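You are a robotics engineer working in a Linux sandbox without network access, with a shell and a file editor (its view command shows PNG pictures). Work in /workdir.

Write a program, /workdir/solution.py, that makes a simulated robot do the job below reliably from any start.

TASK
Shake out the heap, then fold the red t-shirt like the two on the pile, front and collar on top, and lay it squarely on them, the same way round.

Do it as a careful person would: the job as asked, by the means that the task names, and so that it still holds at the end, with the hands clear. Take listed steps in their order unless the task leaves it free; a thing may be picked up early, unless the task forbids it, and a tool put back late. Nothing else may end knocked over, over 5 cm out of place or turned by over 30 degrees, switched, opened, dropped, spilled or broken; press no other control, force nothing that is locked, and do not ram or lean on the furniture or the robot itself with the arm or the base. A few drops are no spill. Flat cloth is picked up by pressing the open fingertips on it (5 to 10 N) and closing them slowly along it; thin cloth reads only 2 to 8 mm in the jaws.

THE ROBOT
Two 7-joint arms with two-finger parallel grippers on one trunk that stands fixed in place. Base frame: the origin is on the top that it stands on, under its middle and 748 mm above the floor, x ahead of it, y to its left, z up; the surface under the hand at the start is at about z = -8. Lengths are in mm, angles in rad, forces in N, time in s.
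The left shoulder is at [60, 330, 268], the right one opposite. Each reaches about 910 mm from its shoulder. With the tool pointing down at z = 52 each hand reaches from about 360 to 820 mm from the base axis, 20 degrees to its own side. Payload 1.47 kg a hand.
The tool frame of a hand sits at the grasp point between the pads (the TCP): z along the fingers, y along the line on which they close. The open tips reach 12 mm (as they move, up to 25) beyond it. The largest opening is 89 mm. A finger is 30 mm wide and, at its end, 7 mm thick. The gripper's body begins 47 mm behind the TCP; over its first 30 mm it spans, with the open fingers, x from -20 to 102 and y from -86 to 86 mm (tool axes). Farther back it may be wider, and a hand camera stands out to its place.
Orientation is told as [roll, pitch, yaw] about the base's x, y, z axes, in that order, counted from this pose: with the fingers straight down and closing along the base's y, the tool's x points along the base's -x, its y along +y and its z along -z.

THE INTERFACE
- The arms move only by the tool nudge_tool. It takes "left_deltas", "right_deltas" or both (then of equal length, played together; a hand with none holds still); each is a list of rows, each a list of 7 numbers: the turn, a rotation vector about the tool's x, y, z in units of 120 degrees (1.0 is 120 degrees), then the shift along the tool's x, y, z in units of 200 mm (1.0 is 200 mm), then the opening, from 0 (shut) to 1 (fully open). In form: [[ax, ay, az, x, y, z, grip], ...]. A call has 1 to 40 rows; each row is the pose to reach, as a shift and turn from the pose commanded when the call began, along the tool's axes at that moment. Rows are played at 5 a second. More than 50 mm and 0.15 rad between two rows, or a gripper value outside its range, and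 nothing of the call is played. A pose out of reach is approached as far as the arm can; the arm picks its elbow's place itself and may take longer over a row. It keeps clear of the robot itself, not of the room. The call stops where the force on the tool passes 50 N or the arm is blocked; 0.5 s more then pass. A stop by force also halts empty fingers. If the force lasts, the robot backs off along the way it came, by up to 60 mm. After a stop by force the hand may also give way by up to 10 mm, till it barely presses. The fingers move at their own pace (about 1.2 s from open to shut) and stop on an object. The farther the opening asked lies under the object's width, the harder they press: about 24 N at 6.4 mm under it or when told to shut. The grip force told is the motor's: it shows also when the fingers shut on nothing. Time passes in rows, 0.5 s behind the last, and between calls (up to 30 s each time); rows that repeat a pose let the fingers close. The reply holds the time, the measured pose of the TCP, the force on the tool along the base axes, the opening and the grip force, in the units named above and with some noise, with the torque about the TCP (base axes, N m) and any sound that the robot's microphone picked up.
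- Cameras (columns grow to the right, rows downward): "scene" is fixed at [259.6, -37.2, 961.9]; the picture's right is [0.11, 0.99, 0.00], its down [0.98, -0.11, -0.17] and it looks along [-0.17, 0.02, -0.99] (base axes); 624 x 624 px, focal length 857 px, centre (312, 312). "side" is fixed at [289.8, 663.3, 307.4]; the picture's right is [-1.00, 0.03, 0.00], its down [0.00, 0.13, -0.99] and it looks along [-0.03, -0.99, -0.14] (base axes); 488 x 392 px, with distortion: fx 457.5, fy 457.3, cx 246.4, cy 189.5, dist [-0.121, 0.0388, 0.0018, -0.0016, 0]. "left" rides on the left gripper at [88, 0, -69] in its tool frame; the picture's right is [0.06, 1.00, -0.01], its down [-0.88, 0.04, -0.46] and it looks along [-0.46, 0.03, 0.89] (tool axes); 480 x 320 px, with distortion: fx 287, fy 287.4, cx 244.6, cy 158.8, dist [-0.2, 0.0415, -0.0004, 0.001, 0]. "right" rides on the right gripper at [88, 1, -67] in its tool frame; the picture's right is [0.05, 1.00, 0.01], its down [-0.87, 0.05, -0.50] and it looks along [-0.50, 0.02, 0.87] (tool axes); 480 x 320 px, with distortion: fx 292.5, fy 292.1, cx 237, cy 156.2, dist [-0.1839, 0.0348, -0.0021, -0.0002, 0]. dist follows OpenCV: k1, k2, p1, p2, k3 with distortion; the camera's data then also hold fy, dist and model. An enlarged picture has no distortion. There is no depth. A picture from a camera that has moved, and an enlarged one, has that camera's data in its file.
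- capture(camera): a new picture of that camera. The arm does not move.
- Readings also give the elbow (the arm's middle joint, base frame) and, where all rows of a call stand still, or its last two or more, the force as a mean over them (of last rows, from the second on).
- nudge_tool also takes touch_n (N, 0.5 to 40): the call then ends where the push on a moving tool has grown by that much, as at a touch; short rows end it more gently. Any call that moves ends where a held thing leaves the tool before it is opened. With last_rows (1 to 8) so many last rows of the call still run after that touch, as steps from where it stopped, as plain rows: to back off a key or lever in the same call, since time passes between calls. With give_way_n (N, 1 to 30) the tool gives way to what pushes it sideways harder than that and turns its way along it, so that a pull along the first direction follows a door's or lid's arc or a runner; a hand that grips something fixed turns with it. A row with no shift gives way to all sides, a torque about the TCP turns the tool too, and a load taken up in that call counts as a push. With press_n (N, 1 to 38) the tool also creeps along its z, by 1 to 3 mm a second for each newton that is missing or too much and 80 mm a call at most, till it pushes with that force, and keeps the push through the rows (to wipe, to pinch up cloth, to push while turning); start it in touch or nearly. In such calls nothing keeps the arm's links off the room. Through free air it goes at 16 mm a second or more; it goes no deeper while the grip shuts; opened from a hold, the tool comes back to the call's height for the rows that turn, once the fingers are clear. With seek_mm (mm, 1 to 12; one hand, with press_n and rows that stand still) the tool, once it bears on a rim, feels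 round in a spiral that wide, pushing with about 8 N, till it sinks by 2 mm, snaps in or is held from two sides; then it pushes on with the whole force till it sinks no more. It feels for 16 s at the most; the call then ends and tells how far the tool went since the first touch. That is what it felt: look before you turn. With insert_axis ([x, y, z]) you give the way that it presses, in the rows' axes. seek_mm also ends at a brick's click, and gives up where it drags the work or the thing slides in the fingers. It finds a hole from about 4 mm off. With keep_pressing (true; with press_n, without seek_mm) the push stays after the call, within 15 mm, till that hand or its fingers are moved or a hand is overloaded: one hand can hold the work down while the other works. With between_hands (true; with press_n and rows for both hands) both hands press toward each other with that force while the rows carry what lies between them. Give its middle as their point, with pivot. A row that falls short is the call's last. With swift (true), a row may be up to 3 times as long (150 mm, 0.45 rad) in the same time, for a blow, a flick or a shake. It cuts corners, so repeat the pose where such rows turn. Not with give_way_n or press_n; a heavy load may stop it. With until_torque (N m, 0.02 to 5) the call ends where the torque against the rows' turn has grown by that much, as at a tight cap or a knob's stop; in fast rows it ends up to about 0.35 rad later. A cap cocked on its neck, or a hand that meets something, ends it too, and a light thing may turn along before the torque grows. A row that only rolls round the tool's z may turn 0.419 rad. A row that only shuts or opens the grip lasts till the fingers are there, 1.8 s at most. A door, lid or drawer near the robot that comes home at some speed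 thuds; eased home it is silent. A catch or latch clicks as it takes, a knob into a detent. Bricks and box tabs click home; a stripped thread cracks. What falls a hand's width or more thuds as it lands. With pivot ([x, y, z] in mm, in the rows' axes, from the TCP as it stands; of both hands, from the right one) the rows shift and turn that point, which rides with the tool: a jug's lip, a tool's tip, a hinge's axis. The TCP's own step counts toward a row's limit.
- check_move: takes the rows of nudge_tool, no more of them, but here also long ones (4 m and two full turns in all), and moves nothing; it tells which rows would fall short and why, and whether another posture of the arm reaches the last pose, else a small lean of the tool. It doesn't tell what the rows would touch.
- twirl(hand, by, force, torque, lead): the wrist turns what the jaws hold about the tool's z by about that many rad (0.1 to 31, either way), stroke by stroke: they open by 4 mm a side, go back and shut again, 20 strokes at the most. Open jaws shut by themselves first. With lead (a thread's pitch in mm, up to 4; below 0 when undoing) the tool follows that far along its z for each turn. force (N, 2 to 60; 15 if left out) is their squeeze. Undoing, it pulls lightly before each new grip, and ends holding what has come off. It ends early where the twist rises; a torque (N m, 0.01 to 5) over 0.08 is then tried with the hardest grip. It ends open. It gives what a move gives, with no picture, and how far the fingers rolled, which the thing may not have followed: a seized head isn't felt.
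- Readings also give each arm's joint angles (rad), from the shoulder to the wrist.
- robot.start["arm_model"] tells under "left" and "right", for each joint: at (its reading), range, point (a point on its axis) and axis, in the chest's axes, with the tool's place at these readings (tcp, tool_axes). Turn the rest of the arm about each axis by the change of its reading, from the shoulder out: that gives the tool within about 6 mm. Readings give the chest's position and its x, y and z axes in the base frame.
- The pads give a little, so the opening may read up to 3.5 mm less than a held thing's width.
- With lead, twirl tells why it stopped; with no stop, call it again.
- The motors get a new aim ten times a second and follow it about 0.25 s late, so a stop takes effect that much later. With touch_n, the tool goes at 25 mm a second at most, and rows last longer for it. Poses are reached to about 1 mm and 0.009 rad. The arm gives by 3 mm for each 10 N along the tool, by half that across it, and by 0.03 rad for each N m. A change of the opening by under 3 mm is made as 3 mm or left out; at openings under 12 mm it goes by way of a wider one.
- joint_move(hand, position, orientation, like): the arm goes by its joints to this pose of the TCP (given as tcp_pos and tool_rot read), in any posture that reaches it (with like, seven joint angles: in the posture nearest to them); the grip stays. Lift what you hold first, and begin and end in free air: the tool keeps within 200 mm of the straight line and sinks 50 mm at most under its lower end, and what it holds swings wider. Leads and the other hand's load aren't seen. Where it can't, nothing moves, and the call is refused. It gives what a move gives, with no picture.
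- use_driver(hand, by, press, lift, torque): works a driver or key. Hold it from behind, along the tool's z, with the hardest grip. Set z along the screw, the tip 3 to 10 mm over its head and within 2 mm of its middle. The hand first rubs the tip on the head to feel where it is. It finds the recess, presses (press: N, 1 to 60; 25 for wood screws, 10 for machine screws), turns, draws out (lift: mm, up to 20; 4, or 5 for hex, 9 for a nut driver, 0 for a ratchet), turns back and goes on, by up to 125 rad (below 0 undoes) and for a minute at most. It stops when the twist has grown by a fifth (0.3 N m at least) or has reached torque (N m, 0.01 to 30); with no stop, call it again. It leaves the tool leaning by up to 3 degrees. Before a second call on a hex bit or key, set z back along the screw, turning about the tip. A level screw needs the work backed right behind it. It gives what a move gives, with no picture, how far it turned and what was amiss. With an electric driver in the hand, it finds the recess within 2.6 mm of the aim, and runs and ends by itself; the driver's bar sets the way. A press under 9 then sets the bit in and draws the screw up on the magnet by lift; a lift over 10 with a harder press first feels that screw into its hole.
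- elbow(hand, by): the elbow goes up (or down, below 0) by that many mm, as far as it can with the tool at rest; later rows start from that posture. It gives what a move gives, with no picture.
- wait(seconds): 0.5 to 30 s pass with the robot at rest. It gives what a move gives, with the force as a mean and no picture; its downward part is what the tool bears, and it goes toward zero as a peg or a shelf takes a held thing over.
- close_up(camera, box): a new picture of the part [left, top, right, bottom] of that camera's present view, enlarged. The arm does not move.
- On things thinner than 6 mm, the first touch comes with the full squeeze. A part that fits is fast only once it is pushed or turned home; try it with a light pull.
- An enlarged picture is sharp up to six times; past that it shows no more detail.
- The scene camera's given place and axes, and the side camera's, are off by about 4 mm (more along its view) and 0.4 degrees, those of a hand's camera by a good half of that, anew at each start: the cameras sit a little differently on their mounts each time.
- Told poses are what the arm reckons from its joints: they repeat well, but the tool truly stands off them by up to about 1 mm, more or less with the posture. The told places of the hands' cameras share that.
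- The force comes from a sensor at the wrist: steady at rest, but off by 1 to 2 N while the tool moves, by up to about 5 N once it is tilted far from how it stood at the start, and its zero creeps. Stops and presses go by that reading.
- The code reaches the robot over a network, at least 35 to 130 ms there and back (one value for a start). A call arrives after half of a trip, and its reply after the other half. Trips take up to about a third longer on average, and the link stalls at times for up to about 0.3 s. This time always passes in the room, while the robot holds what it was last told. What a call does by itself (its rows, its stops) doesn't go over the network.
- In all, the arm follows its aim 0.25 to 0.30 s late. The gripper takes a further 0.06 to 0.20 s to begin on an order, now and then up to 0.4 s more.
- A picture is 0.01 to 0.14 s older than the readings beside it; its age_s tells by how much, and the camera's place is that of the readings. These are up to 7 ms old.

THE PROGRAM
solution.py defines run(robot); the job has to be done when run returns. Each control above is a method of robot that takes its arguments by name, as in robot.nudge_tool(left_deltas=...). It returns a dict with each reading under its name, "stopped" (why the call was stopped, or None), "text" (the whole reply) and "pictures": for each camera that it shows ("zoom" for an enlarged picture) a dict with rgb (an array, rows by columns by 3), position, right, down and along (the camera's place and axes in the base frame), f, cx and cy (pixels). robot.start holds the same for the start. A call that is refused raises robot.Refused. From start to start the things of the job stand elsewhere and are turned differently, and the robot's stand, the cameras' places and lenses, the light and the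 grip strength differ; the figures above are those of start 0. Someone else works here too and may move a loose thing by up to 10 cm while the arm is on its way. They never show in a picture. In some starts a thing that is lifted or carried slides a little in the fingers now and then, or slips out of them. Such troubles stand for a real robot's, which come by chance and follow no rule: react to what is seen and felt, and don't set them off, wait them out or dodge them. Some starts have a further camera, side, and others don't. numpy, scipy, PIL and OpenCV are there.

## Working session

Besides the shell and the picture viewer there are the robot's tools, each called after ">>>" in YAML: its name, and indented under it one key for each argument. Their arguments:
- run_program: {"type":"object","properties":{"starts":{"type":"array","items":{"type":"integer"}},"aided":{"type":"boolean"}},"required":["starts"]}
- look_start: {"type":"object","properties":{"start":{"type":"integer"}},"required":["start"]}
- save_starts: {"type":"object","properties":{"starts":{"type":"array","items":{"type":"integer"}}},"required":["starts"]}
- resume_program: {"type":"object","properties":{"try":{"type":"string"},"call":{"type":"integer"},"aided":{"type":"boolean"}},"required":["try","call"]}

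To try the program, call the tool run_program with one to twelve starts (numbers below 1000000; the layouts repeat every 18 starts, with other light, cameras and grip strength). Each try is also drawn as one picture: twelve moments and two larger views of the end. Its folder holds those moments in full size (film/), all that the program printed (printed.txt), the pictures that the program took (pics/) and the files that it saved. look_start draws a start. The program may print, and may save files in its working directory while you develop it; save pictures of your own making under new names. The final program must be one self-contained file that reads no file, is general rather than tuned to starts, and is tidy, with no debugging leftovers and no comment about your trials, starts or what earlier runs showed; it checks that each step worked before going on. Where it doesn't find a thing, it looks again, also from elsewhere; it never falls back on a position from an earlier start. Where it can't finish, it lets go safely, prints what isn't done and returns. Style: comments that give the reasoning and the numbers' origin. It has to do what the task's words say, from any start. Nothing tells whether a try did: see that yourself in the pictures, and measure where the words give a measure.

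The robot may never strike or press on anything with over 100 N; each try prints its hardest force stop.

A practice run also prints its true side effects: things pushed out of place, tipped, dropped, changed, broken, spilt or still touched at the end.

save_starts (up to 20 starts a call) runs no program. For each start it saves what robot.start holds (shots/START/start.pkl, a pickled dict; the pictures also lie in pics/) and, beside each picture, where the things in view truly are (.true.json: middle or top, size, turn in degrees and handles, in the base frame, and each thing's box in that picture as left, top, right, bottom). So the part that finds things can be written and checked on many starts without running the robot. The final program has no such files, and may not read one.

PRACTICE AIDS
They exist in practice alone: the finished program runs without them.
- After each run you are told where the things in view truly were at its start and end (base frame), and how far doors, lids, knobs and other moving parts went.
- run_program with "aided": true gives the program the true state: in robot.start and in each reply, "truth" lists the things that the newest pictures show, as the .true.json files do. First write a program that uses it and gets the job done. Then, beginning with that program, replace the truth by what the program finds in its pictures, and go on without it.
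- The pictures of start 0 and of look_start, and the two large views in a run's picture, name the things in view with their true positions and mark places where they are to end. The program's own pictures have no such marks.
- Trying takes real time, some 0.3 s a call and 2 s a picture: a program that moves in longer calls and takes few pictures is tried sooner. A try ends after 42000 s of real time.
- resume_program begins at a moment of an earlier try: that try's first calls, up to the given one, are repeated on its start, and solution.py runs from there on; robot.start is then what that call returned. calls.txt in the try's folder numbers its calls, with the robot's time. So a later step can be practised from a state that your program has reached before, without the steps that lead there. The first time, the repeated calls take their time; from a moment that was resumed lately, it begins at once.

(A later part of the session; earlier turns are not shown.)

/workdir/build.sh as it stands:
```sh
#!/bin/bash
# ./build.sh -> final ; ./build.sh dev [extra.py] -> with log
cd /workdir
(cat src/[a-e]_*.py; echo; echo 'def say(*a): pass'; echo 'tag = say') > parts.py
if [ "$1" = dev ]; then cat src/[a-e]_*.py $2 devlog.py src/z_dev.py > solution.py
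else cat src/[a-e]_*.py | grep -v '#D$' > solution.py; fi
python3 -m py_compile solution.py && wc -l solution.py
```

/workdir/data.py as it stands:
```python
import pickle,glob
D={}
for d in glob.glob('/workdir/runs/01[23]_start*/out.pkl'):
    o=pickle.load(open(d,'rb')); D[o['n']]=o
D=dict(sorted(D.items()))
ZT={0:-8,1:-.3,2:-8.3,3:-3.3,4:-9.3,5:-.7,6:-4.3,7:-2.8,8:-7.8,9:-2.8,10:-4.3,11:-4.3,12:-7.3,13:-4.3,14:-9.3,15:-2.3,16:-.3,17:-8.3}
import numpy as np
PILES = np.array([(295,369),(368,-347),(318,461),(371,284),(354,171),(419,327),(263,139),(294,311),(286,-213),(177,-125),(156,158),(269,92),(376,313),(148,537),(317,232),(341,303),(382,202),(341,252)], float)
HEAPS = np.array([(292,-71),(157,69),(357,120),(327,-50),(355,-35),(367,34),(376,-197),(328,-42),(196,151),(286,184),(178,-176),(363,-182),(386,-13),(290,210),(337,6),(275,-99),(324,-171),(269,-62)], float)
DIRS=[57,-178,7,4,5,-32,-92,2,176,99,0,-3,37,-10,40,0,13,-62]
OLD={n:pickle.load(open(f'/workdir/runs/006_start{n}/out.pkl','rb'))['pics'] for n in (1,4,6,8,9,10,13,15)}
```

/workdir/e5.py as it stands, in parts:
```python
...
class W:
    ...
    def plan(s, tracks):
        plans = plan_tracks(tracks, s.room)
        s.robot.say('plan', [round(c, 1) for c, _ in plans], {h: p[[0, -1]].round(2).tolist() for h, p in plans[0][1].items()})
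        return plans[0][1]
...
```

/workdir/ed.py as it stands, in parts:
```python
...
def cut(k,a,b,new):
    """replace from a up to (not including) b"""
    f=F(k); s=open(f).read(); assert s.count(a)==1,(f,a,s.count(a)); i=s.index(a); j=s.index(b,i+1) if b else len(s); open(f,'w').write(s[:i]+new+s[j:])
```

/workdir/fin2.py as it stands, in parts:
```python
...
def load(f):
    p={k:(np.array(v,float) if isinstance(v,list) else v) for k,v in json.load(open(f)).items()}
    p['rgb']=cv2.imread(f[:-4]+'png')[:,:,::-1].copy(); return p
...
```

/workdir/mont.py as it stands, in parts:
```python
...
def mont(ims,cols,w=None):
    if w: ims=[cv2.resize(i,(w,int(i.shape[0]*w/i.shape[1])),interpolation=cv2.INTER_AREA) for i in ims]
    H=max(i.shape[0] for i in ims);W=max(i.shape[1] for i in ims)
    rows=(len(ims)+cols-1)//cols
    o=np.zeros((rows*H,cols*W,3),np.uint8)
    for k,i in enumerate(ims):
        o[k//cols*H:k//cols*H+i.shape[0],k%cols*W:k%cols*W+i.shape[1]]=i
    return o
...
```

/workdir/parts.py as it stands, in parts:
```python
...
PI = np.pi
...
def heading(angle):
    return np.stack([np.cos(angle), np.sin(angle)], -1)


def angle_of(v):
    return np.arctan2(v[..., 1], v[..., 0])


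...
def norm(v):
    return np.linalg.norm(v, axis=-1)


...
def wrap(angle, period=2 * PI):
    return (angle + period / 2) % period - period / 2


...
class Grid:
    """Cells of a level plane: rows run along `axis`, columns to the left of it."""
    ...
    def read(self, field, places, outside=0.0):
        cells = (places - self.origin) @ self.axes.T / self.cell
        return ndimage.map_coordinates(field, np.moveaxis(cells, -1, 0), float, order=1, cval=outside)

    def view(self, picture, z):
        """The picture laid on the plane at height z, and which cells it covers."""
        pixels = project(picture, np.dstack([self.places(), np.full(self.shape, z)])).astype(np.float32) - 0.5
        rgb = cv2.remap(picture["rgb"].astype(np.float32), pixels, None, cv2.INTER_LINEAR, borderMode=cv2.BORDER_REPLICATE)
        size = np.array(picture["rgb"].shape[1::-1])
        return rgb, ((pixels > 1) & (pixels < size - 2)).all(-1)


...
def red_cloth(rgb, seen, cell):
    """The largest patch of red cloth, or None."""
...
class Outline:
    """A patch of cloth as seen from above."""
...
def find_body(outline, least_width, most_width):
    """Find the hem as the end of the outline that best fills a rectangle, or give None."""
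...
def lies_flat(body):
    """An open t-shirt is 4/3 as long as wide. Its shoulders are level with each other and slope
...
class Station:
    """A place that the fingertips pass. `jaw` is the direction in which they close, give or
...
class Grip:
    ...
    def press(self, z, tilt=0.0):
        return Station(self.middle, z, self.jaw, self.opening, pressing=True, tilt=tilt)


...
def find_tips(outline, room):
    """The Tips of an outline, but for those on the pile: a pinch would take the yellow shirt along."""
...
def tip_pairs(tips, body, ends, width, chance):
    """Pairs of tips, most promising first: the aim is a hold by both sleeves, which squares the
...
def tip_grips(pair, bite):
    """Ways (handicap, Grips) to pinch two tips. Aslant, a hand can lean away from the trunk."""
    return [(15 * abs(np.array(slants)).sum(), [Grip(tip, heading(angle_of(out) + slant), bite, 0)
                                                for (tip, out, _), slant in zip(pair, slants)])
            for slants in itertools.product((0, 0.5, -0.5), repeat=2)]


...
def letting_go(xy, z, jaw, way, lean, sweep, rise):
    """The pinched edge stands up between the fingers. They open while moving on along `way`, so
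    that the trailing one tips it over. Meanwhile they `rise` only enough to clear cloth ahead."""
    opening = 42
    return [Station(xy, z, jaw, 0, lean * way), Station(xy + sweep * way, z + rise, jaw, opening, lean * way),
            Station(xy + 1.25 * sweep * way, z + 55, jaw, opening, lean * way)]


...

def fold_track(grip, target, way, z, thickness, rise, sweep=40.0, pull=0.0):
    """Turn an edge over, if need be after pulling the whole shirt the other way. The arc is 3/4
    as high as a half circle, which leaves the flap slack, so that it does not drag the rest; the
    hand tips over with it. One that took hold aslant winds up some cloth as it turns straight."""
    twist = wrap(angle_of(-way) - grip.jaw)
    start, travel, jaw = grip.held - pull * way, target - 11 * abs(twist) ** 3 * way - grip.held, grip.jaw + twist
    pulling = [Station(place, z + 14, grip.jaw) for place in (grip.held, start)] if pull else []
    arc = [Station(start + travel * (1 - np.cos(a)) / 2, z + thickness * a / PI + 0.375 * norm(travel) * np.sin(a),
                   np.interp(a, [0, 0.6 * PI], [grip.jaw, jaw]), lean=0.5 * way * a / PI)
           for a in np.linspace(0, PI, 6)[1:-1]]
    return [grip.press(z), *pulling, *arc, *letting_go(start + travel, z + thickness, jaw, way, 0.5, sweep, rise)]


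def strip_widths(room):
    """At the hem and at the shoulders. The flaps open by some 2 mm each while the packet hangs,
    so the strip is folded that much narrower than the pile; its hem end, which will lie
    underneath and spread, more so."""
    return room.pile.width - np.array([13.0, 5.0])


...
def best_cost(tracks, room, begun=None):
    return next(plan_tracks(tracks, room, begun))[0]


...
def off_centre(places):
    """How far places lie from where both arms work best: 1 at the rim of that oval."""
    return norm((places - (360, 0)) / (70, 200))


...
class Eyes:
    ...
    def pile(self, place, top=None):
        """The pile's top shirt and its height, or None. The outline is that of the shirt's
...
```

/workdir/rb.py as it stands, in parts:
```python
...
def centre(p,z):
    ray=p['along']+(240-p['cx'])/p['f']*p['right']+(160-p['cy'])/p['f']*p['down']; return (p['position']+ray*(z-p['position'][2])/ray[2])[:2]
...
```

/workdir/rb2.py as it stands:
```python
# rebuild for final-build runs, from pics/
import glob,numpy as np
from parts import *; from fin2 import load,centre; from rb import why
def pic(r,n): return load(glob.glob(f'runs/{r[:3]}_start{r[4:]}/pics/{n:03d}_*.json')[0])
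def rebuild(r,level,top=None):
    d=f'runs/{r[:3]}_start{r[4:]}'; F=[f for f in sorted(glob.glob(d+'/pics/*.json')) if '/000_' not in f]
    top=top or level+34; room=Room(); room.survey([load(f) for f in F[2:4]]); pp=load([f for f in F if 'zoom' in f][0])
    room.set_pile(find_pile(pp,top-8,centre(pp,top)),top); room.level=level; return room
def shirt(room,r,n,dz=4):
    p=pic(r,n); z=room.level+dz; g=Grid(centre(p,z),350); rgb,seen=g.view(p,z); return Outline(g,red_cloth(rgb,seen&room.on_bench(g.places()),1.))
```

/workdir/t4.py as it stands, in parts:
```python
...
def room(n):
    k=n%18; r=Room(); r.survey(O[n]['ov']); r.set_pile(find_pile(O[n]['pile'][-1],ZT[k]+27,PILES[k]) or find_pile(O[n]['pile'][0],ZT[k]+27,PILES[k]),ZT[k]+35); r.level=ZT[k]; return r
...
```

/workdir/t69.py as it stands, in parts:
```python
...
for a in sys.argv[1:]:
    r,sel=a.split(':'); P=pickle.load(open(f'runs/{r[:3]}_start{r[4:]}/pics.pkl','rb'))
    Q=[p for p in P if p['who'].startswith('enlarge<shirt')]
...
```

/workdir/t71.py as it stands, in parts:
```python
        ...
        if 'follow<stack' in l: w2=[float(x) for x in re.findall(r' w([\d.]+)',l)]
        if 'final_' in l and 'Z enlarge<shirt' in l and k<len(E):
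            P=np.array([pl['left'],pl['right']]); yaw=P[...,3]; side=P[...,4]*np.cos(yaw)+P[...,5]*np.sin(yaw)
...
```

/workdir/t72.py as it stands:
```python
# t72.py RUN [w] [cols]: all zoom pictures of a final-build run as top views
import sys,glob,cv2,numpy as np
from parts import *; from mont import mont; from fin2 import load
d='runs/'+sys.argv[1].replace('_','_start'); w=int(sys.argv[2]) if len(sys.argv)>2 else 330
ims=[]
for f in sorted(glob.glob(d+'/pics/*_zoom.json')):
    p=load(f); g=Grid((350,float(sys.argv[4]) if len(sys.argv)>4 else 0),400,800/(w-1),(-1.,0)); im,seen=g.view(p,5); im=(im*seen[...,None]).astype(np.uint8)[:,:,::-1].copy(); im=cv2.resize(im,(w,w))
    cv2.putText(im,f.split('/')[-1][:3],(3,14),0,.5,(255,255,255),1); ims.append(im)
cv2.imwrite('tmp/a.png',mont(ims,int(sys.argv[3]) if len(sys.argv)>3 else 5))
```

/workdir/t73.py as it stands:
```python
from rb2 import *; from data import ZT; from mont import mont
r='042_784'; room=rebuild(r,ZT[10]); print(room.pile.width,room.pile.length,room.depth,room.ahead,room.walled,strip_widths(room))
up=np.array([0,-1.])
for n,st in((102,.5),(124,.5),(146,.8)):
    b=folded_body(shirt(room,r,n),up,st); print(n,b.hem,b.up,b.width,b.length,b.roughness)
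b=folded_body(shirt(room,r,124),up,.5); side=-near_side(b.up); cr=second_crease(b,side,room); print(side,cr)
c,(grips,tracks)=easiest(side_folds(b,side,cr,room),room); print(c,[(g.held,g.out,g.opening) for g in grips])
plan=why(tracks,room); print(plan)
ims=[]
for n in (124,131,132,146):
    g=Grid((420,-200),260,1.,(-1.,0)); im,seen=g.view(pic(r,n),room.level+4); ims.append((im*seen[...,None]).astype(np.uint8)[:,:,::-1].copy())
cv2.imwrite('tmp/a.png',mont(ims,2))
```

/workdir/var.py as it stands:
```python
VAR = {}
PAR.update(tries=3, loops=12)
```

View /workdir/tmp/a.png

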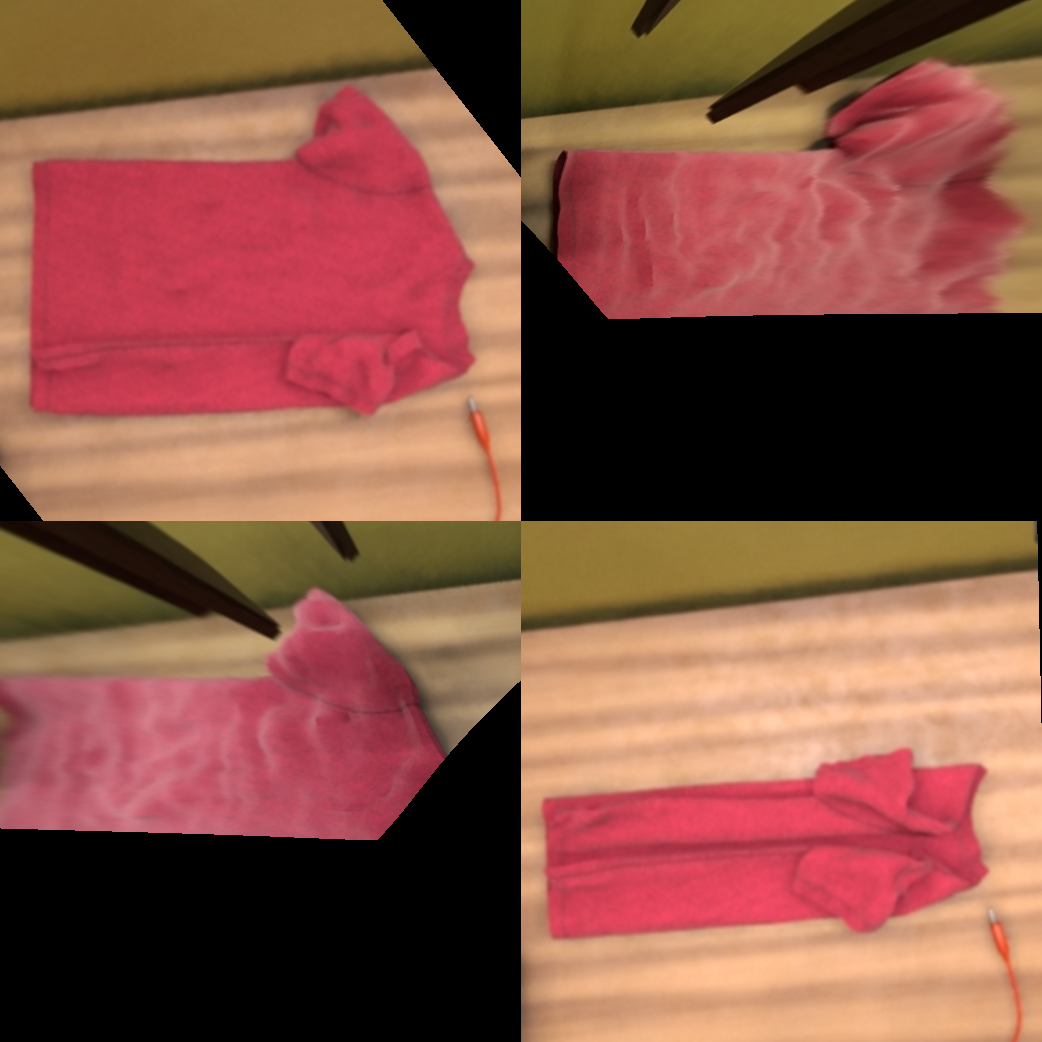

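```bash
cd /workdir; cat > t74.py <<'E'
import glob,re,numpy as np
rows=[]
for d in sorted(glob.glob('runs/03[13789]_*')+glob.glob('runs/04[01]_*')):
    try: L=open(d+'/log.txt').read().split('\n')
    except: continue
    prev=None
    for l in L:
        if l.startswith('expect'):
            t=[float(x) for x in re.findall(r'-?\d+\.?\d*(?:e-?\d+)?',l)]
            w,ln,gw,gl=t[0],t[1],t[6],t[7]
            kind='open' if w>290 else 'one' if w>220 else 'strip' if ln>350 else 'packet'
            if kind!=prev and kind!='open': rows.append((kind,d[5:],gw-w,gl-ln))
            prev=kind
for k in ('one','strip','packet'):
    a=np.array([r[2:] for r in rows if r[0]==k]); print(k,len(a),'width',np.percentile(a[:,0],[0,3,10,50,90,97,100]).round(),'len',np.percentile(a[:,1],[0,3,10,50,90,97,100]).round())
    j=1 if k=='packet' else 0; m=np.median(a[:,j])
    print([(r[1],int(r[1].split('start')[1])%18,round(r[2+j])) for r in rows if r[0]==k and abs(r[2+j]-m)>8])
E
python3 t74.py; cat devlog.py; grep -n "nudge" runs/041_start762/log.txt | sed -n 30,50p | cut -c1-260
```

```text
one 80 width [-12.  -9.  -5.   1.   9.  11.  19.] len [-22. -10.  -6.  -0.   6.   8.  10.]
[('038_start667', 1, 19), ('040_start724', 4, -9), ('040_start726', 6, 12), ('041_start748', 10, -11), ('041_start759', 3, 10), ('041_start762', 6, 11), ('041_start764', 8, -12), ('041_start773', 17, -9), ('041_start773', 17, -9)]
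strip 79 width [-30. -17. -10.  -4.   1.   2.   4.] len [-14. -12.  -7.  -2.   6.   7.  10.]
[('031_start510', 6, -12), ('031_start550', 10, -29), ('031_start550', 10, 4), ('031_start551', 11, -16), ('040_start724', 4, -14), ('040_start729', 9, -17), ('041_start764', 8, 4), ('041_start767', 11, -30)]
packet 75 width [-13.  -9.  -6.  -1.   6.   8.  17.] len [-10.  -6.  -3.   4.  13.  15.  24.]
[('031_start513', 9, -6), ('031_start535', 13, 22), ('031_start550', 10, 14), ('031_start551', 11, 15), ('033_start612', 0, -7), ('033_start613', 1, -5), ('033_start617', 5, 14), ('033_start624', 12, 15), ('033_start626', 14, 15), ('037_start639', 9, -6), ('040_start728', 8, -10), ('040_start729', 9, -5), ('040_start730', 10, 24), ('041_start764', 8, 13)]
import time, pickle, sys
KEYS = [[317.5, 43.1, 369.3], [318.6, 35.2, 369.7], [530.5, 82.3, 351.5], [318.6, 32.6, 369.6], [388.0, 49.8, 293.1], [378.1, 100.6, 350.2], [383.2, 79.9, 311.7], [387.5, 56.4, 282.2], [383.7, 73.4, 337.6], [446.0, 124.6, 270.8], [317.5, 43.7, 369.5], [376.6, 109.9, 342.5]]
def variant(robot): return int(np.argmin(np.linalg.norm(np.array(KEYS) - robot.start['left_tcp_pos'], axis=1)))
class Logged:
    def __init__(s, robot):
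        s.r = robot; s.start = robot.start; s.Refused = robot.Refused; s.t0 = time.time(); s.f = open('log.txt', 'w'); s.pics = []; s.tag = ''
        s.truth = {t['name']: t for t in robot.start.get('truth', [])}
        np.set_printoptions(precision=2, suppress=True, linewidth=200)
    def say(s, *a): print(*a, file=s.f, flush=True)
    def __getattr__(s, name):
        def call(**kw):
            f = sys._getframe(1); who = []
            while f and f.f_code.co_name != 'run': who.append(f.f_code.co_name); f = f.f_back
            who = '<'.join(w for w in who if w not in ('play', 'move', '<genexpr>', '<lambda>'))[:40]
            try: l = getattr(s.r, name)(**kw)
            except s.Refused as e:
                s.say('REFUSED', name, who, e); raise
            s.truth.update({t['name']: t for t in l.get('truth', [])})
            if name == 'check_move': s.say('   check', who, l['text'][:260])
            elif l.get('pictures'):
                p = dict(next(iter(l['pictures'].values()))); p['tag'] = s.tag + '_' + kw['camera'] + ('Z' if name == 'close_up' else ''); p['truth'] = dict(s.truth); p['who'] = who
                t = s.truth.get('red t-shirt', {})
                s.say('   pic', len(s.pics), p['tag'], who, {k: t[k] for k in ('own_corners', 'neck', 'lies_open', 'top_z') if k in t})
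                s.pics.append(p); pickle.dump(s.pics, open('pics.pkl', 'wb'))
            else:
                hs = [h for h in HANDS if h + '_deltas' in kw or kw.get('hand') == h]
                s.say(f"[{time.time()-s.t0:.0f}s t={l['t']:.1f}] {who}", (l['stopped'] or '')[:100], *[f"| {h[0]} {np.round(l[h+'_tcp_pos']).astype(int)} F{l[h+'_force']} w{l[h+'_gripper_width']} el{np.round(l[h+'_elbow']).astype(int)} j7 {l[h+'_joint angles'][6]:.1f}" for h in hs], *[x[:200] for x in l['text'].split('\n') if 'short' in x])
            return l
        return call
```

```bash
cd /workdir; cat > t75.py <<'E'
from rb2 import *; from data import ZT; from mont import mont
r='042_784'; room=rebuild(r,ZT[10]); W,L=1.8*room.pile.width,2*room.pile.length
for n in (181,211,237,264):
    o=shirt(room,r,n); b=find_body(o,.82*W,1.2*W)
    print(n,b and (b.hem,b.up,b.width/W,b.length/L,b.roughness,lies_flat(b)))
    tips=sorted(find_tips(o,room),key=lambda t:off_centre(t.place))
    pairs=tip_pairs(tips,b,None,W,np.random.default_rng(0))[:4]
    for p in pairs: print('   ',p[0].place,p[1].place,round(min(h+best_cost([[g.press(room.level)] for g in gs],room) for h,gs in tip_grips(p,32))))
for n in (189,190,218,219,244,245,272,273):
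    p=pic(r,n); ax=p['along']*0.89-p['down']*(-0.46); print(n,p['position'],(p['position']+88*(p['along']*0.46+p['down']*0.88)+(69+95)*(p['along']*0.89-p['down']*0.46)))
E
OMP_NUM_THREADS=1 python3 t75.py
```

```text
181 None
    [ 363.41 -412.64] [   7.41 -108.64] 58
    [ 363.41 -412.64] [  -0.59 -140.64] 138
    [ 338.41 -419.64] [   7.41 -108.64] 58
    [ 319.41 -417.64] [   7.41 -108.64] 58
211 (array([281.46,  36.45]), array([ 0.42, -0.91]), np.float64(0.9507152074945849), np.float64(0.9827586206896551), np.float64(3.7638573850542443), True)
    [ 594.17 -235.88] [ 219.17 -332.88] 2749
    [ 583.17 -145.88] [ 219.17 -332.88] 2733
    [ 594.17 -235.88] [ 245.17 -350.88] 2755
    [ 583.17 -145.88] [ 245.17 -350.88] 2728
237 None
    [ 245.04 -375.4 ] [167.04  51.6 ] 3
    [379.04  23.6 ] [ 245.04 -375.4 ] 2
    [ 484.04 -127.4 ] [  42.04 -138.4 ] 3
    [467.04 -49.4 ] [  42.04 -138.4 ] 16
264 None
    [ 272.06 -401.37] [184.06  34.63] 94
    [449.06 -83.37] [ 161.06 -405.37] 12
    [184.06  34.63] [ 161.06 -405.37] 12
    [184.06  34.63] [ 194.06 -413.37] 35
189 [143.3 -20.  164.3] [221.11 -73.16   3.41]
190 [  69.6 -127.6  189.9] [  33.03 -136.3     7.28]
218 [ 401.8 -289.1  120.7] [ 551.88 -327.16   16.81]
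219 [ 277.5 -444.   119.3] [ 213.37 -307.25    9.96]
244 [356.3 -12.  137.7] [472.86 -84.94  11.79]
245 [  90.9 -182.7  190.3] [  62.11 -158.96    7.63]
272 [120.4 -28.  178.6] [182.47   2.12   5.38]
273 [ 451.2 -179.6  164. ] [423.66 -95.     0.14]
```

```bash
cd /workdir; cat > t76.py <<'E'
import glob,re,numpy as np,ast
from parts import wrap,PI
for d in sorted(glob.glob('runs/029_*')+glob.glob('runs/03[013789]_*')+glob.glob('runs/04[01]_*')):
    try: L=open(d+'/log.txt').read().split('\n')
    except: continue
    prev=None; plan=None; n=int(d.split('start')[1]); ws=[]
    for l in L:
        if l.startswith('plan'): plan=ast.literal_eval(l[l.index('{'):])
        if '] follow<turn_over' in l or '] pinch<turn_over' in l: ws=re.findall(r' w(\d+\.\d)',l)
        if l.startswith('expect'):
            t=[float(x) for x in re.findall(r'-?\d+\.?\d*(?:e-?\d+)?',l)]
            w,ln,gw,gl=t[0],t[1],t[6],t[7]
            kind='open' if w>290 else 'one' if w>220 else 'strip' if ln>350 else 'packet'
            if (kind,prev) in (('strip','one'),) and plan:
                tw=[round(plan[h][1][3]-plan[h][0][3],1) for h in plan]
                if max(map(abs,tw))>.2 or gw-w<-9: print(d[5:],n%18,kind,round(gw-w),tw,'lean',[plan[h][1][4:6] for h in plan],'yaw',[plan[h][1][3] for h in plan],ws)
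            prev=kind
E
python3 t76.py
```

```text
029_start425 11 strip -28 [-1.3, 0.0] lean [[-0.14, 0.57], [0.04, 0.39]] yaw [3.92, 3.92] ['2.3', '4.4']
030_start492 6 strip -5 [-0.7, 0.0] lean [[-0.01, 0.39], [-0.3, 0.43]] yaw [4.04, 4.04] ['2.9', '4.0']
030_start495 9 strip -5 [0.0, 0.8] lean [[0.07, -0.67], [-0.03, -0.29]] yaw [2.51, 2.51] ['3.6', '2.8']
030_start497 11 strip -19 [0.0, 0.8] lean [[-0.5, -0.02], [-0.24, -0.16]] yaw [1.61, 1.61] ['3.2', '3.5']
030_start515 11 strip -2 [-0.7, 0.0] lean [[-0.12, 0.57], [-0.12, 0.57]] yaw [3.89, 3.89] ['2.5', '3.6']
031_start510 6 strip -12 [-0.7, 0.0] lean [[-0.13, 0.57], [-0.13, 0.57]] yaw [3.91, 3.91] ['3.1', '3.1']
031_start528 6 strip -9 [-0.7, 0.0] lean [[-0.03, 0.39], [-0.23, 0.54]] yaw [0.95, 4.09] ['2.6', '4.0']
031_start533 11 strip -10 [0.0, 0.8] lean [[-0.5, -0.02], [-0.24, -0.16]] yaw [1.61, 1.61] ['3.2', '4.1']
031_start550 10 strip -29 [-0.7, 0.8] lean [[-0.26, 0.29], [-0.24, -0.31]] yaw [4.73, 1.59] ['4.0', '3.5']
031_start550 10 strip 4 [-0.7, 0.8] lean [[-0.25, 0.3], [-0.25, -0.3]] yaw [4.71, 1.57] ['3.3', '2.9']
031_start551 11 strip -16 [-1.2, 0.0] lean [[-0.16, 0.36], [-0.28, -0.08]] yaw [4.45, 4.45] ['2.9', '4.3']
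031_start568 10 strip -3 [-0.7, 0.8] lean [[-0.26, 0.29], [-0.24, -0.31]] yaw [4.74, 1.6] ['3.2', '3.5']
031_start569 11 strip -2 [-0.7, 0.0] lean [[-0.04, 0.58], [0.08, 0.67]] yaw [3.76, 3.76] ['2.8', '3.6']
031_start586 10 strip -8 [-0.7, 0.8] lean [[-0.26, 0.29], [-0.24, -0.31]] yaw [4.75, 1.6] ['3.1', '3.1']
033_start627 15 strip -10 [0.0, 0.0] lean [[-0.26, 0.12], [-0.03, 0.58]] yaw [0.59, 3.73] ['3.5', '3.5']
037_start636 6 strip -9 [-0.7, 0.0] lean [[-0.01, 0.39], [0.09, 0.51]] yaw [4.04, 4.04] ['3.5', '3.5']
037_start646 16 strip -10 [0.0, 0.0] lean [[0.29, 0.26], [-0.02, 0.5]] yaw [3.18, 3.18] ['3.6', '2.7']
038_start675 9 strip 0 [0.0, 0.8] lean [[0.01, -0.58], [0.01, -0.58]] yaw [2.63, 2.63] ['2.4', '4.0']
038_start677 11 strip -6 [0.0, 0.8] lean [[-0.5, -0.02], [-0.24, -0.16]] yaw [1.61, 1.61] ['2.9', '2.9']
038_start695 11 strip -3 [0.0, 0.8] lean [[-0.5, -0.01], [-0.25, -0.15]] yaw [1.59, 1.59] ['3.6', '3.2']
040_start720 0 strip -10 [0.0, 0.0] lean [[-0.34, 0.19], [-0.1, 0.49]] yaw [0.2, 3.34] ['3.6', '4.3']
040_start724 4 strip -14 [0.0, 0.0] lean [[-0.19, 0.22], [0.4, 0.33]] yaw [3.33, 3.33] ['2.8', '5.2']
040_start726 6 strip -5 [-0.7, 0.0] lean [[-0.06, 0.29], [-0.12, 0.57]] yaw [3.89, 3.89] ['3.6', '3.6']
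040_start729 9 strip -17 [0.0, 0.8] lean [[0.08, -0.67], [-0.02, -0.29]] yaw [2.52, 2.52] ['3.1', '4.0']
040_start747 9 strip -4 [0.0, 0.8] lean [[0.05, -0.67], [-0.03, -0.29]] yaw [2.48, 2.48] ['2.9', '3.6']
040_start749 11 strip -6 [-1.2, 0.0] lean [[-0.15, 0.36], [-0.19, 0.22]] yaw [4.41, 4.41] ['2.5', '3.7']
041_start757 1 strip -9 [0.0, 0.0] lean [[-0.25, -0.15], [-0.25, 0.15]] yaw [1.57, 4.71] ['4.4', '2.4']
041_start762 6 strip 2 [-1.2, 0.0] lean [[0.03, 0.58], [0.16, 0.65]] yaw [3.64, 3.64] ['1.6', '3.5']
041_start765 9 strip -11 [0.0, 0.8] lean [[0.03, -0.67], [0.07, -0.38]] yaw [2.46, 2.46] ['2.4', '2.4']
041_start765 9 strip -1 [0.0, 0.8] lean [[0.05, -0.58], [0.05, -0.58]] yaw [2.69, 2.69] ['2.8', '2.8']
041_start767 11 strip -30 [-1.2, 0.0] lean [[-0.02, 0.58], [-0.02, 0.58]] yaw [3.72, 3.72] ['3.0', '4.2']
041_start767 11 strip -5 [-0.7, 0.0] lean [[-0.13, 0.37], [-0.18, 0.23]] yaw [1.22, 4.37] ['3.0', '3.0']
```

```bash
cd /workdir; cat > t77.py <<'E'
import pickle,cv2,numpy as np,sys
from parts import *; from mont import mont; from rb import centre
ims=[]
for a in sys.argv[1:]:
    r,k=a.split(':'); P=pickle.load(open(f'runs/{r[:3]}_start{r[4:]}/pics.pkl','rb'))
    Q=[p for p in P if p['who'].startswith('enlarge<shirt')]
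    I=[i for i,p in enumerate(Q) if p['tag'].startswith('strip') and Q[i-1]['tag'].startswith('side')]; i=I[int(k)]
    g=Grid(centre(Q[i-1],0),300); o=Outline(g,red_cloth(*g.view(Q[i-1],0),1.)); b=find_body(o,200,300)
    for p in Q[i-1:i+1]:
        g=Grid(o.middle,(190,250),1.25,b.across*-np.sign(b.across[0])); rgb,seen=g.view(p,0); rgb=rgb*min(2,235/np.percentile(rgb[100:200,150:250,0],90)); im=np.ascontiguousarray(np.clip(rgb*seen[...,None],0,255).astype(np.uint8)[:,:,::-1]); cv2.putText(im,a,(3,14),0,.5,(255,255,255),1); ims.append(im)
cv2.imwrite('tmp/a.png',mont(ims,4))
E
python3 t77.py 031_550:0 031_550:1 031_568:0 031_586:0 030_497:0 041_767:0; grep -n -A12 "^plan" runs/031_start550/log.txt | grep "turn_over" | cut -c1-250 | sed -n 1,40p | grep -v "pic " | sed -n 8,16p
```

```text
416-[4658s t=681.2] pinch<turn_over<fold_first_side<persist<  | l [241  32  38] F[-1.0, 0.6, 0.0] w36.1 el[ 89 283 560] j7 -0.5 | r [ 234 -324   40] F[-1.0, 0.7, 0.1] w42.9 el[  30 -326  564] j7 0.3
438-   check can<approach<pinch<turn_over<fold_second every row is in reach
439-[4771s t=717.7] approach<pinch<turn_over<fold_second_sid  | l [502  27  98] F[-0.7, 0.3, 0.3] w39.2 el[162 269 541] j7 2.4 | r [ 527 -334   98] F[-0.7, 0.6, 0.0] w43.1 el[ 141 -334  554] j7 1.9
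504-   check can<approach<pinch<turn_over<fold_hem<pe every row is in reach
505-[4931s t=797.5] approach<pinch<turn_over<fold_hem<persis  | l [299  39 100] F[-0.5, 0.3, 0.3] w37.2 el[ 71 323 565] j7 -2.0 | r [425  27  98] F[-0.7, 0.4, 0.0] w38.7 el[ 149 -226  532] j7 0.7
510-[4935s t=799.3] pinch<turn_over<fold_hem<persist<fold<wo  | l [300  40  42] F[-0.6, 0.4, 0.5] w37.2 el[100 278 558] j7 -1.9 | r [425  27  40] F[-0.7, 0.4, 0.2] w38.7 el[ 169 -203  514] j7 0.7
```

View /workdir/tmp/a.png

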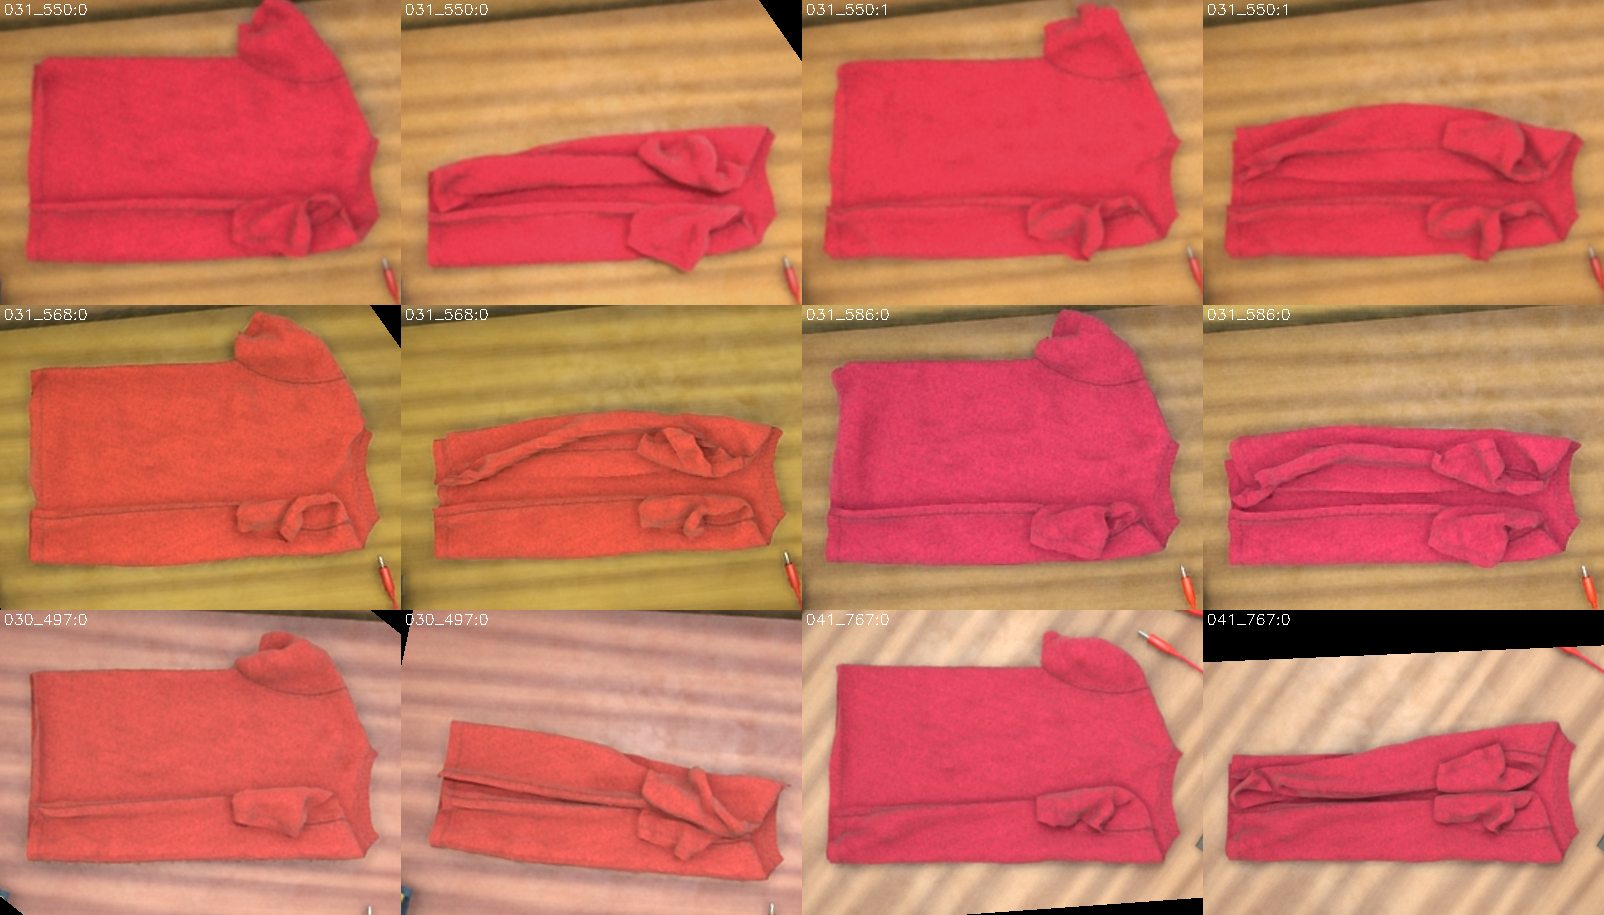

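```bash
cd /workdir; cat ed.py; cat t4.py; cat > tmp/e1.py <<'E'
from ed import *
cut('d','def fold_track(','def strip_widths(','''def fold_track(grip, target, way, z, thickness, rise, sweep=40.0, pull=0.0):
    """Turn an edge over, if need be after pulling the whole shirt the other way. The arc is 3/4
    as high as a half circle, which leaves the flap slack, so that it does not drag the rest; the
    hand tips over with it. A fold is a mirror, so a hand that begins aslant ends aslant the other way."""
    start, travel, twist = grip.held - pull * way, target - grip.held, 2 * wrap(angle_of(-way) - grip.jaw)
    jaw, onward = grip.jaw + twist, -heading(grip.jaw + twist)
    pulling = [Station(place, z + 14, grip.jaw) for place in (grip.held, start)] if pull else []
    angles = np.linspace(0, PI, 6)[1:-1]
    arc = [Station(start + share * travel, z + thickness * a / PI + 0.375 * norm(travel) * np.sin(a),
                   grip.jaw + share * twist, lean=0.5 * onward * a / PI)
           for a, share in zip(angles, (1 - np.cos(angles)) / 2)]
    return [grip.press(z), *pulling, *arc, *letting_go(start + travel, z + thickness, jaw, onward, 0.5, sweep, rise)]


''')
E
PYTHONPATH=. python3 tmp/e1.py; ./build.sh dev var.py; OMP_NUM_THREADS=1 python3 t73.py | tail -24
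```

```text
import glob
def F(k): return glob.glob(f'/workdir/src/{k}_*.py')[0]
def sub(k,a,b):
    f=F(k); s=open(f).read(); assert s.count(a)==1,(f,a,s.count(a)); open(f,'w').write(s.replace(a,b))
def cut(k,a,b,new):
    """replace from a up to (not including) b"""
    f=F(k); s=open(f).read(); assert s.count(a)==1,(f,a,s.count(a)); i=s.index(a); j=s.index(b,i+1) if b else len(s); open(f,'w').write(s[:i]+new+s[j:])
from data import D,ZT,PILES,HEAPS; from rooms import *; import time,sys; from mont import mont
from multiprocessing import Pool
np.set_printoptions(precision=0,suppress=True,linewidth=200)
O=pickle.load(open('tmp/ov.pkl','rb'))
def room(n):
    k=n%18; r=Room(); r.survey(O[n]['ov']); r.set_pile(find_pile(O[n]['pile'][-1],ZT[k]+27,PILES[k]) or find_pile(O[n]['pile'][0],ZT[k]+27,PILES[k]),ZT[k]+35); r.level=ZT[k]; return r
def heap(n):
    k=n%18
    if k in D: g=Grid(HEAPS[k],330); return Outline(g,red_cloth(*g.view(D[k]['heapZ'],ZT[k]+4),1.))
    return outline_of(room_of('runs/021_start351')[1][0],ZT[k]+4)
def f(n):
    t=time.time(); r=room(n); by,st=plan_fetching(r); c=stacking_cost(st)
    s=f'{n}/{n%18} by {by} stack {c:.0f} {st[2:]} {time.time()-t:.0f}s'
    G=tip_grips(tip_pairs(find_tips(heap(n),r),None,None,320,None)[0],42)[0][1]
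    c,tr=plan_opening([g.held for g in G],G[0].out+G[1].out,416,320,436,r,functools.partial(lay_tracks,G))
    e=np.array([t_[-3].pose[:2] for t_ in tr]); up=unit(tr[0][-1].pose[:2]-e[0]); a=e.mean(0)-250*up
    s+=f' | open {c:.0f} {a} {np.degrees(angle_of(up)):.0f} {time.time()-t:.0f}s'
    G=[Grip(a+k*143*left_of(up),-up,24,8) for k in (1,-1)]
    import parts; S={}; parts.say=lambda *a: S.update({a[0]:a}); c,tr=plan_spreading(G,False,320,436,st,r); pl=S['goal'][2]; s+=' TWO'*('spreading' in S)
    s+=f' | spread {c:.0f} (lay {best_cost(tr,r):.0f} fold {np.array([f(pl) for f in folding_costs(320,436,st,r)])} crowd {crowding(SHIRT_SHAPE,*pl[:2],320,436,r):.0f}) {pl[0]} {np.degrees(angle_of(pl[1])):.0f} pull {pl[2]} {time.time()-t:.0f}s'
    print(s,flush=True)
    g=Grid((380,0),(420,660),3.2); X=g.places(); A,B=(g.view(p,0)[0] for p in O[n]['ov'])
    im=np.where(X[...,1:]>0,A,B); m=r.margin(X)<0; im[m]=im[m]*.5+[0,30,110]; im[r.grid.read(r.standing[0][1],X,99)<1]+=[60,0,0]; im[r.grid.read(r.standing[1][1],X,99)<1]+=[0,60,0]; im=np.clip(im,0,255).astype(np.uint8)
    for P,col in ((st.room.pile.outline.edge,(255,0,255)),(figure(SHIRT_SHAPE,*pl[:2],320,436),(255,255,255)),(cv2.convexHull(np.float32([*e,a+160*left_of(up),a-160*left_of(up)]))[:,0],(0,255,0))): cv2.polylines(im,[((P-g.origin)/g.cell)[:,::-1].astype(np.int32)],True,col)
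    im=im[::-1,::-1,::-1].copy(); cv2.putText(im,str(n),(3,14),0,.5,(255,255,255),1); return im
if __name__=='__main__': cv2.imwrite('tmp/a.png',mont(Pool(2).map(f,[int(a) for a in sys.argv[1:]],1),4))
2358 solution.py
124 [392.77  28.41] [ 0. -1.] 252.41666666666669 440.5 2.6832552004437287
146 [330.02  34.38] [ 0.1  -0.99] 146.14583333333331 434.5 8.792835834186874
1 [33.1  54.38]
123.12026483512558 [(array([495.96,   1.53]), array([0.76, 0.65]), np.float64(39.37902223360625)), (array([ 516.56, -327.67]), array([ 0.71, -0.71]), np.float64(41.0))]
total 11
l strain [0 0 0 0 0 0 0 0] room [3 0 0 0 0 0 0 0]
r strain [0 0 0 0 0 0 0 0] room [0 0 0 0 0 0 0 0]
gap [260 247 274 286 273 268 322 335]
between [252 256 281 277 270 286 326 335]
{'left': array([[508.7 ,  12.31,  -4.3 ,   5.41,  -0.19,   0.23,  39.38],
       [482.77,   1.51,  28.33,   5.28,  -0.16,   0.25,   0.  ],
       [448.25,   1.43,  49.34,   4.93,  -0.07,   0.29,   0.  ],
       [405.59,   1.34,  51.54,   4.5 ,  -0.18,   0.35,   0.  ],
       [371.07,   1.27,  34.93,   4.15,  -0.05,   0.39,   0.  ],
       [357.88,   1.24,   6.7 ,   4.01,   0.  ,   0.39,   0.  ],
       [327.23,  26.95,  13.7 ,   4.01,   0.  ,   0.39,  42.  ],
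       [319.57,  33.37,  61.7 ,   4.01,   0.  ,   0.39,  42.  ]]), 'right': array([[ 528.96, -340.02,   -4.3 ,    0.79,   -0.11,   -0.11,   41.  ],
       [ 503.64, -327.7 ,   27.73,    0.94,   -0.09,   -0.12,    0.  ],
       [ 469.8 , -327.77,   48.37,    1.33,   -0.04,   -0.15,    0.  ],
       [ 427.98, -327.86,   50.57,    1.82,   -0.21,   -0.21,    0.  ],
       [ 394.15, -327.93,   34.33,    2.21,   -0.11,   -0.27,    0.  ],
       [ 381.22, -327.96,    6.7 ,    2.36,   -0.07,   -0.28,    0.  ],
       [ 353.  , -356.3 ,   22.7 ,    2.36,   -0.07,   -0.28,   42.  ],
       [ 345.94, -363.39,   61.7 ,    2.36,   -0.07,   -0.28,   42.  ]])}
```

```bash
cd /workdir; python3 -c "
import pickle; O=pickle.load(open('tmp/ov.pkl','rb')); print({k:[n for n in O if n%18==k][-3:] for k in (6,9,10,11)})"; OMP_NUM_THREADS=1 timeout 570 python3 t4.py 762 765 748 767
```

```text
{6: [636, 726, 762], 9: [729, 747, 765], 10: [676, 730, 748], 11: [731, 749, 767]}
762/6 by [0. 0.] stack 26 (0, 0, 40) 11s | open 34 [ 492. -268.] 170 18s | spread 270 (lay 14 fold [21. 59. 17. 48.] crowd 52) [509.  -1.] -120 pull 0 85s
765/9 by [0. 0.] stack 33 (0, 0, 20) 13s | open 19 [271. 222.] -30 15s | spread 255 (lay 7 fold [10. 21. 11. 45.] crowd 22) [211. 199.] -30 pull 30 87s
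767/11 by [0. 0.] stack 23 (0, 0, 40) 11s | open 58 [ 509. -138.] -150 17s | spread 458 (lay 35 fold [33. 60. 11. 46.] crowd 14) [555. -25.] -110 pull 55 92s
748/10 by [160.  20.] stack 22 (0, 0, 40) 48s | open 44 [ 463. -180.] 180 53s TWO | spread 478 (lay 26 fold [14. 97. 29. 84.] crowd 0) [275.  45.] -70 pull 55 145s
```

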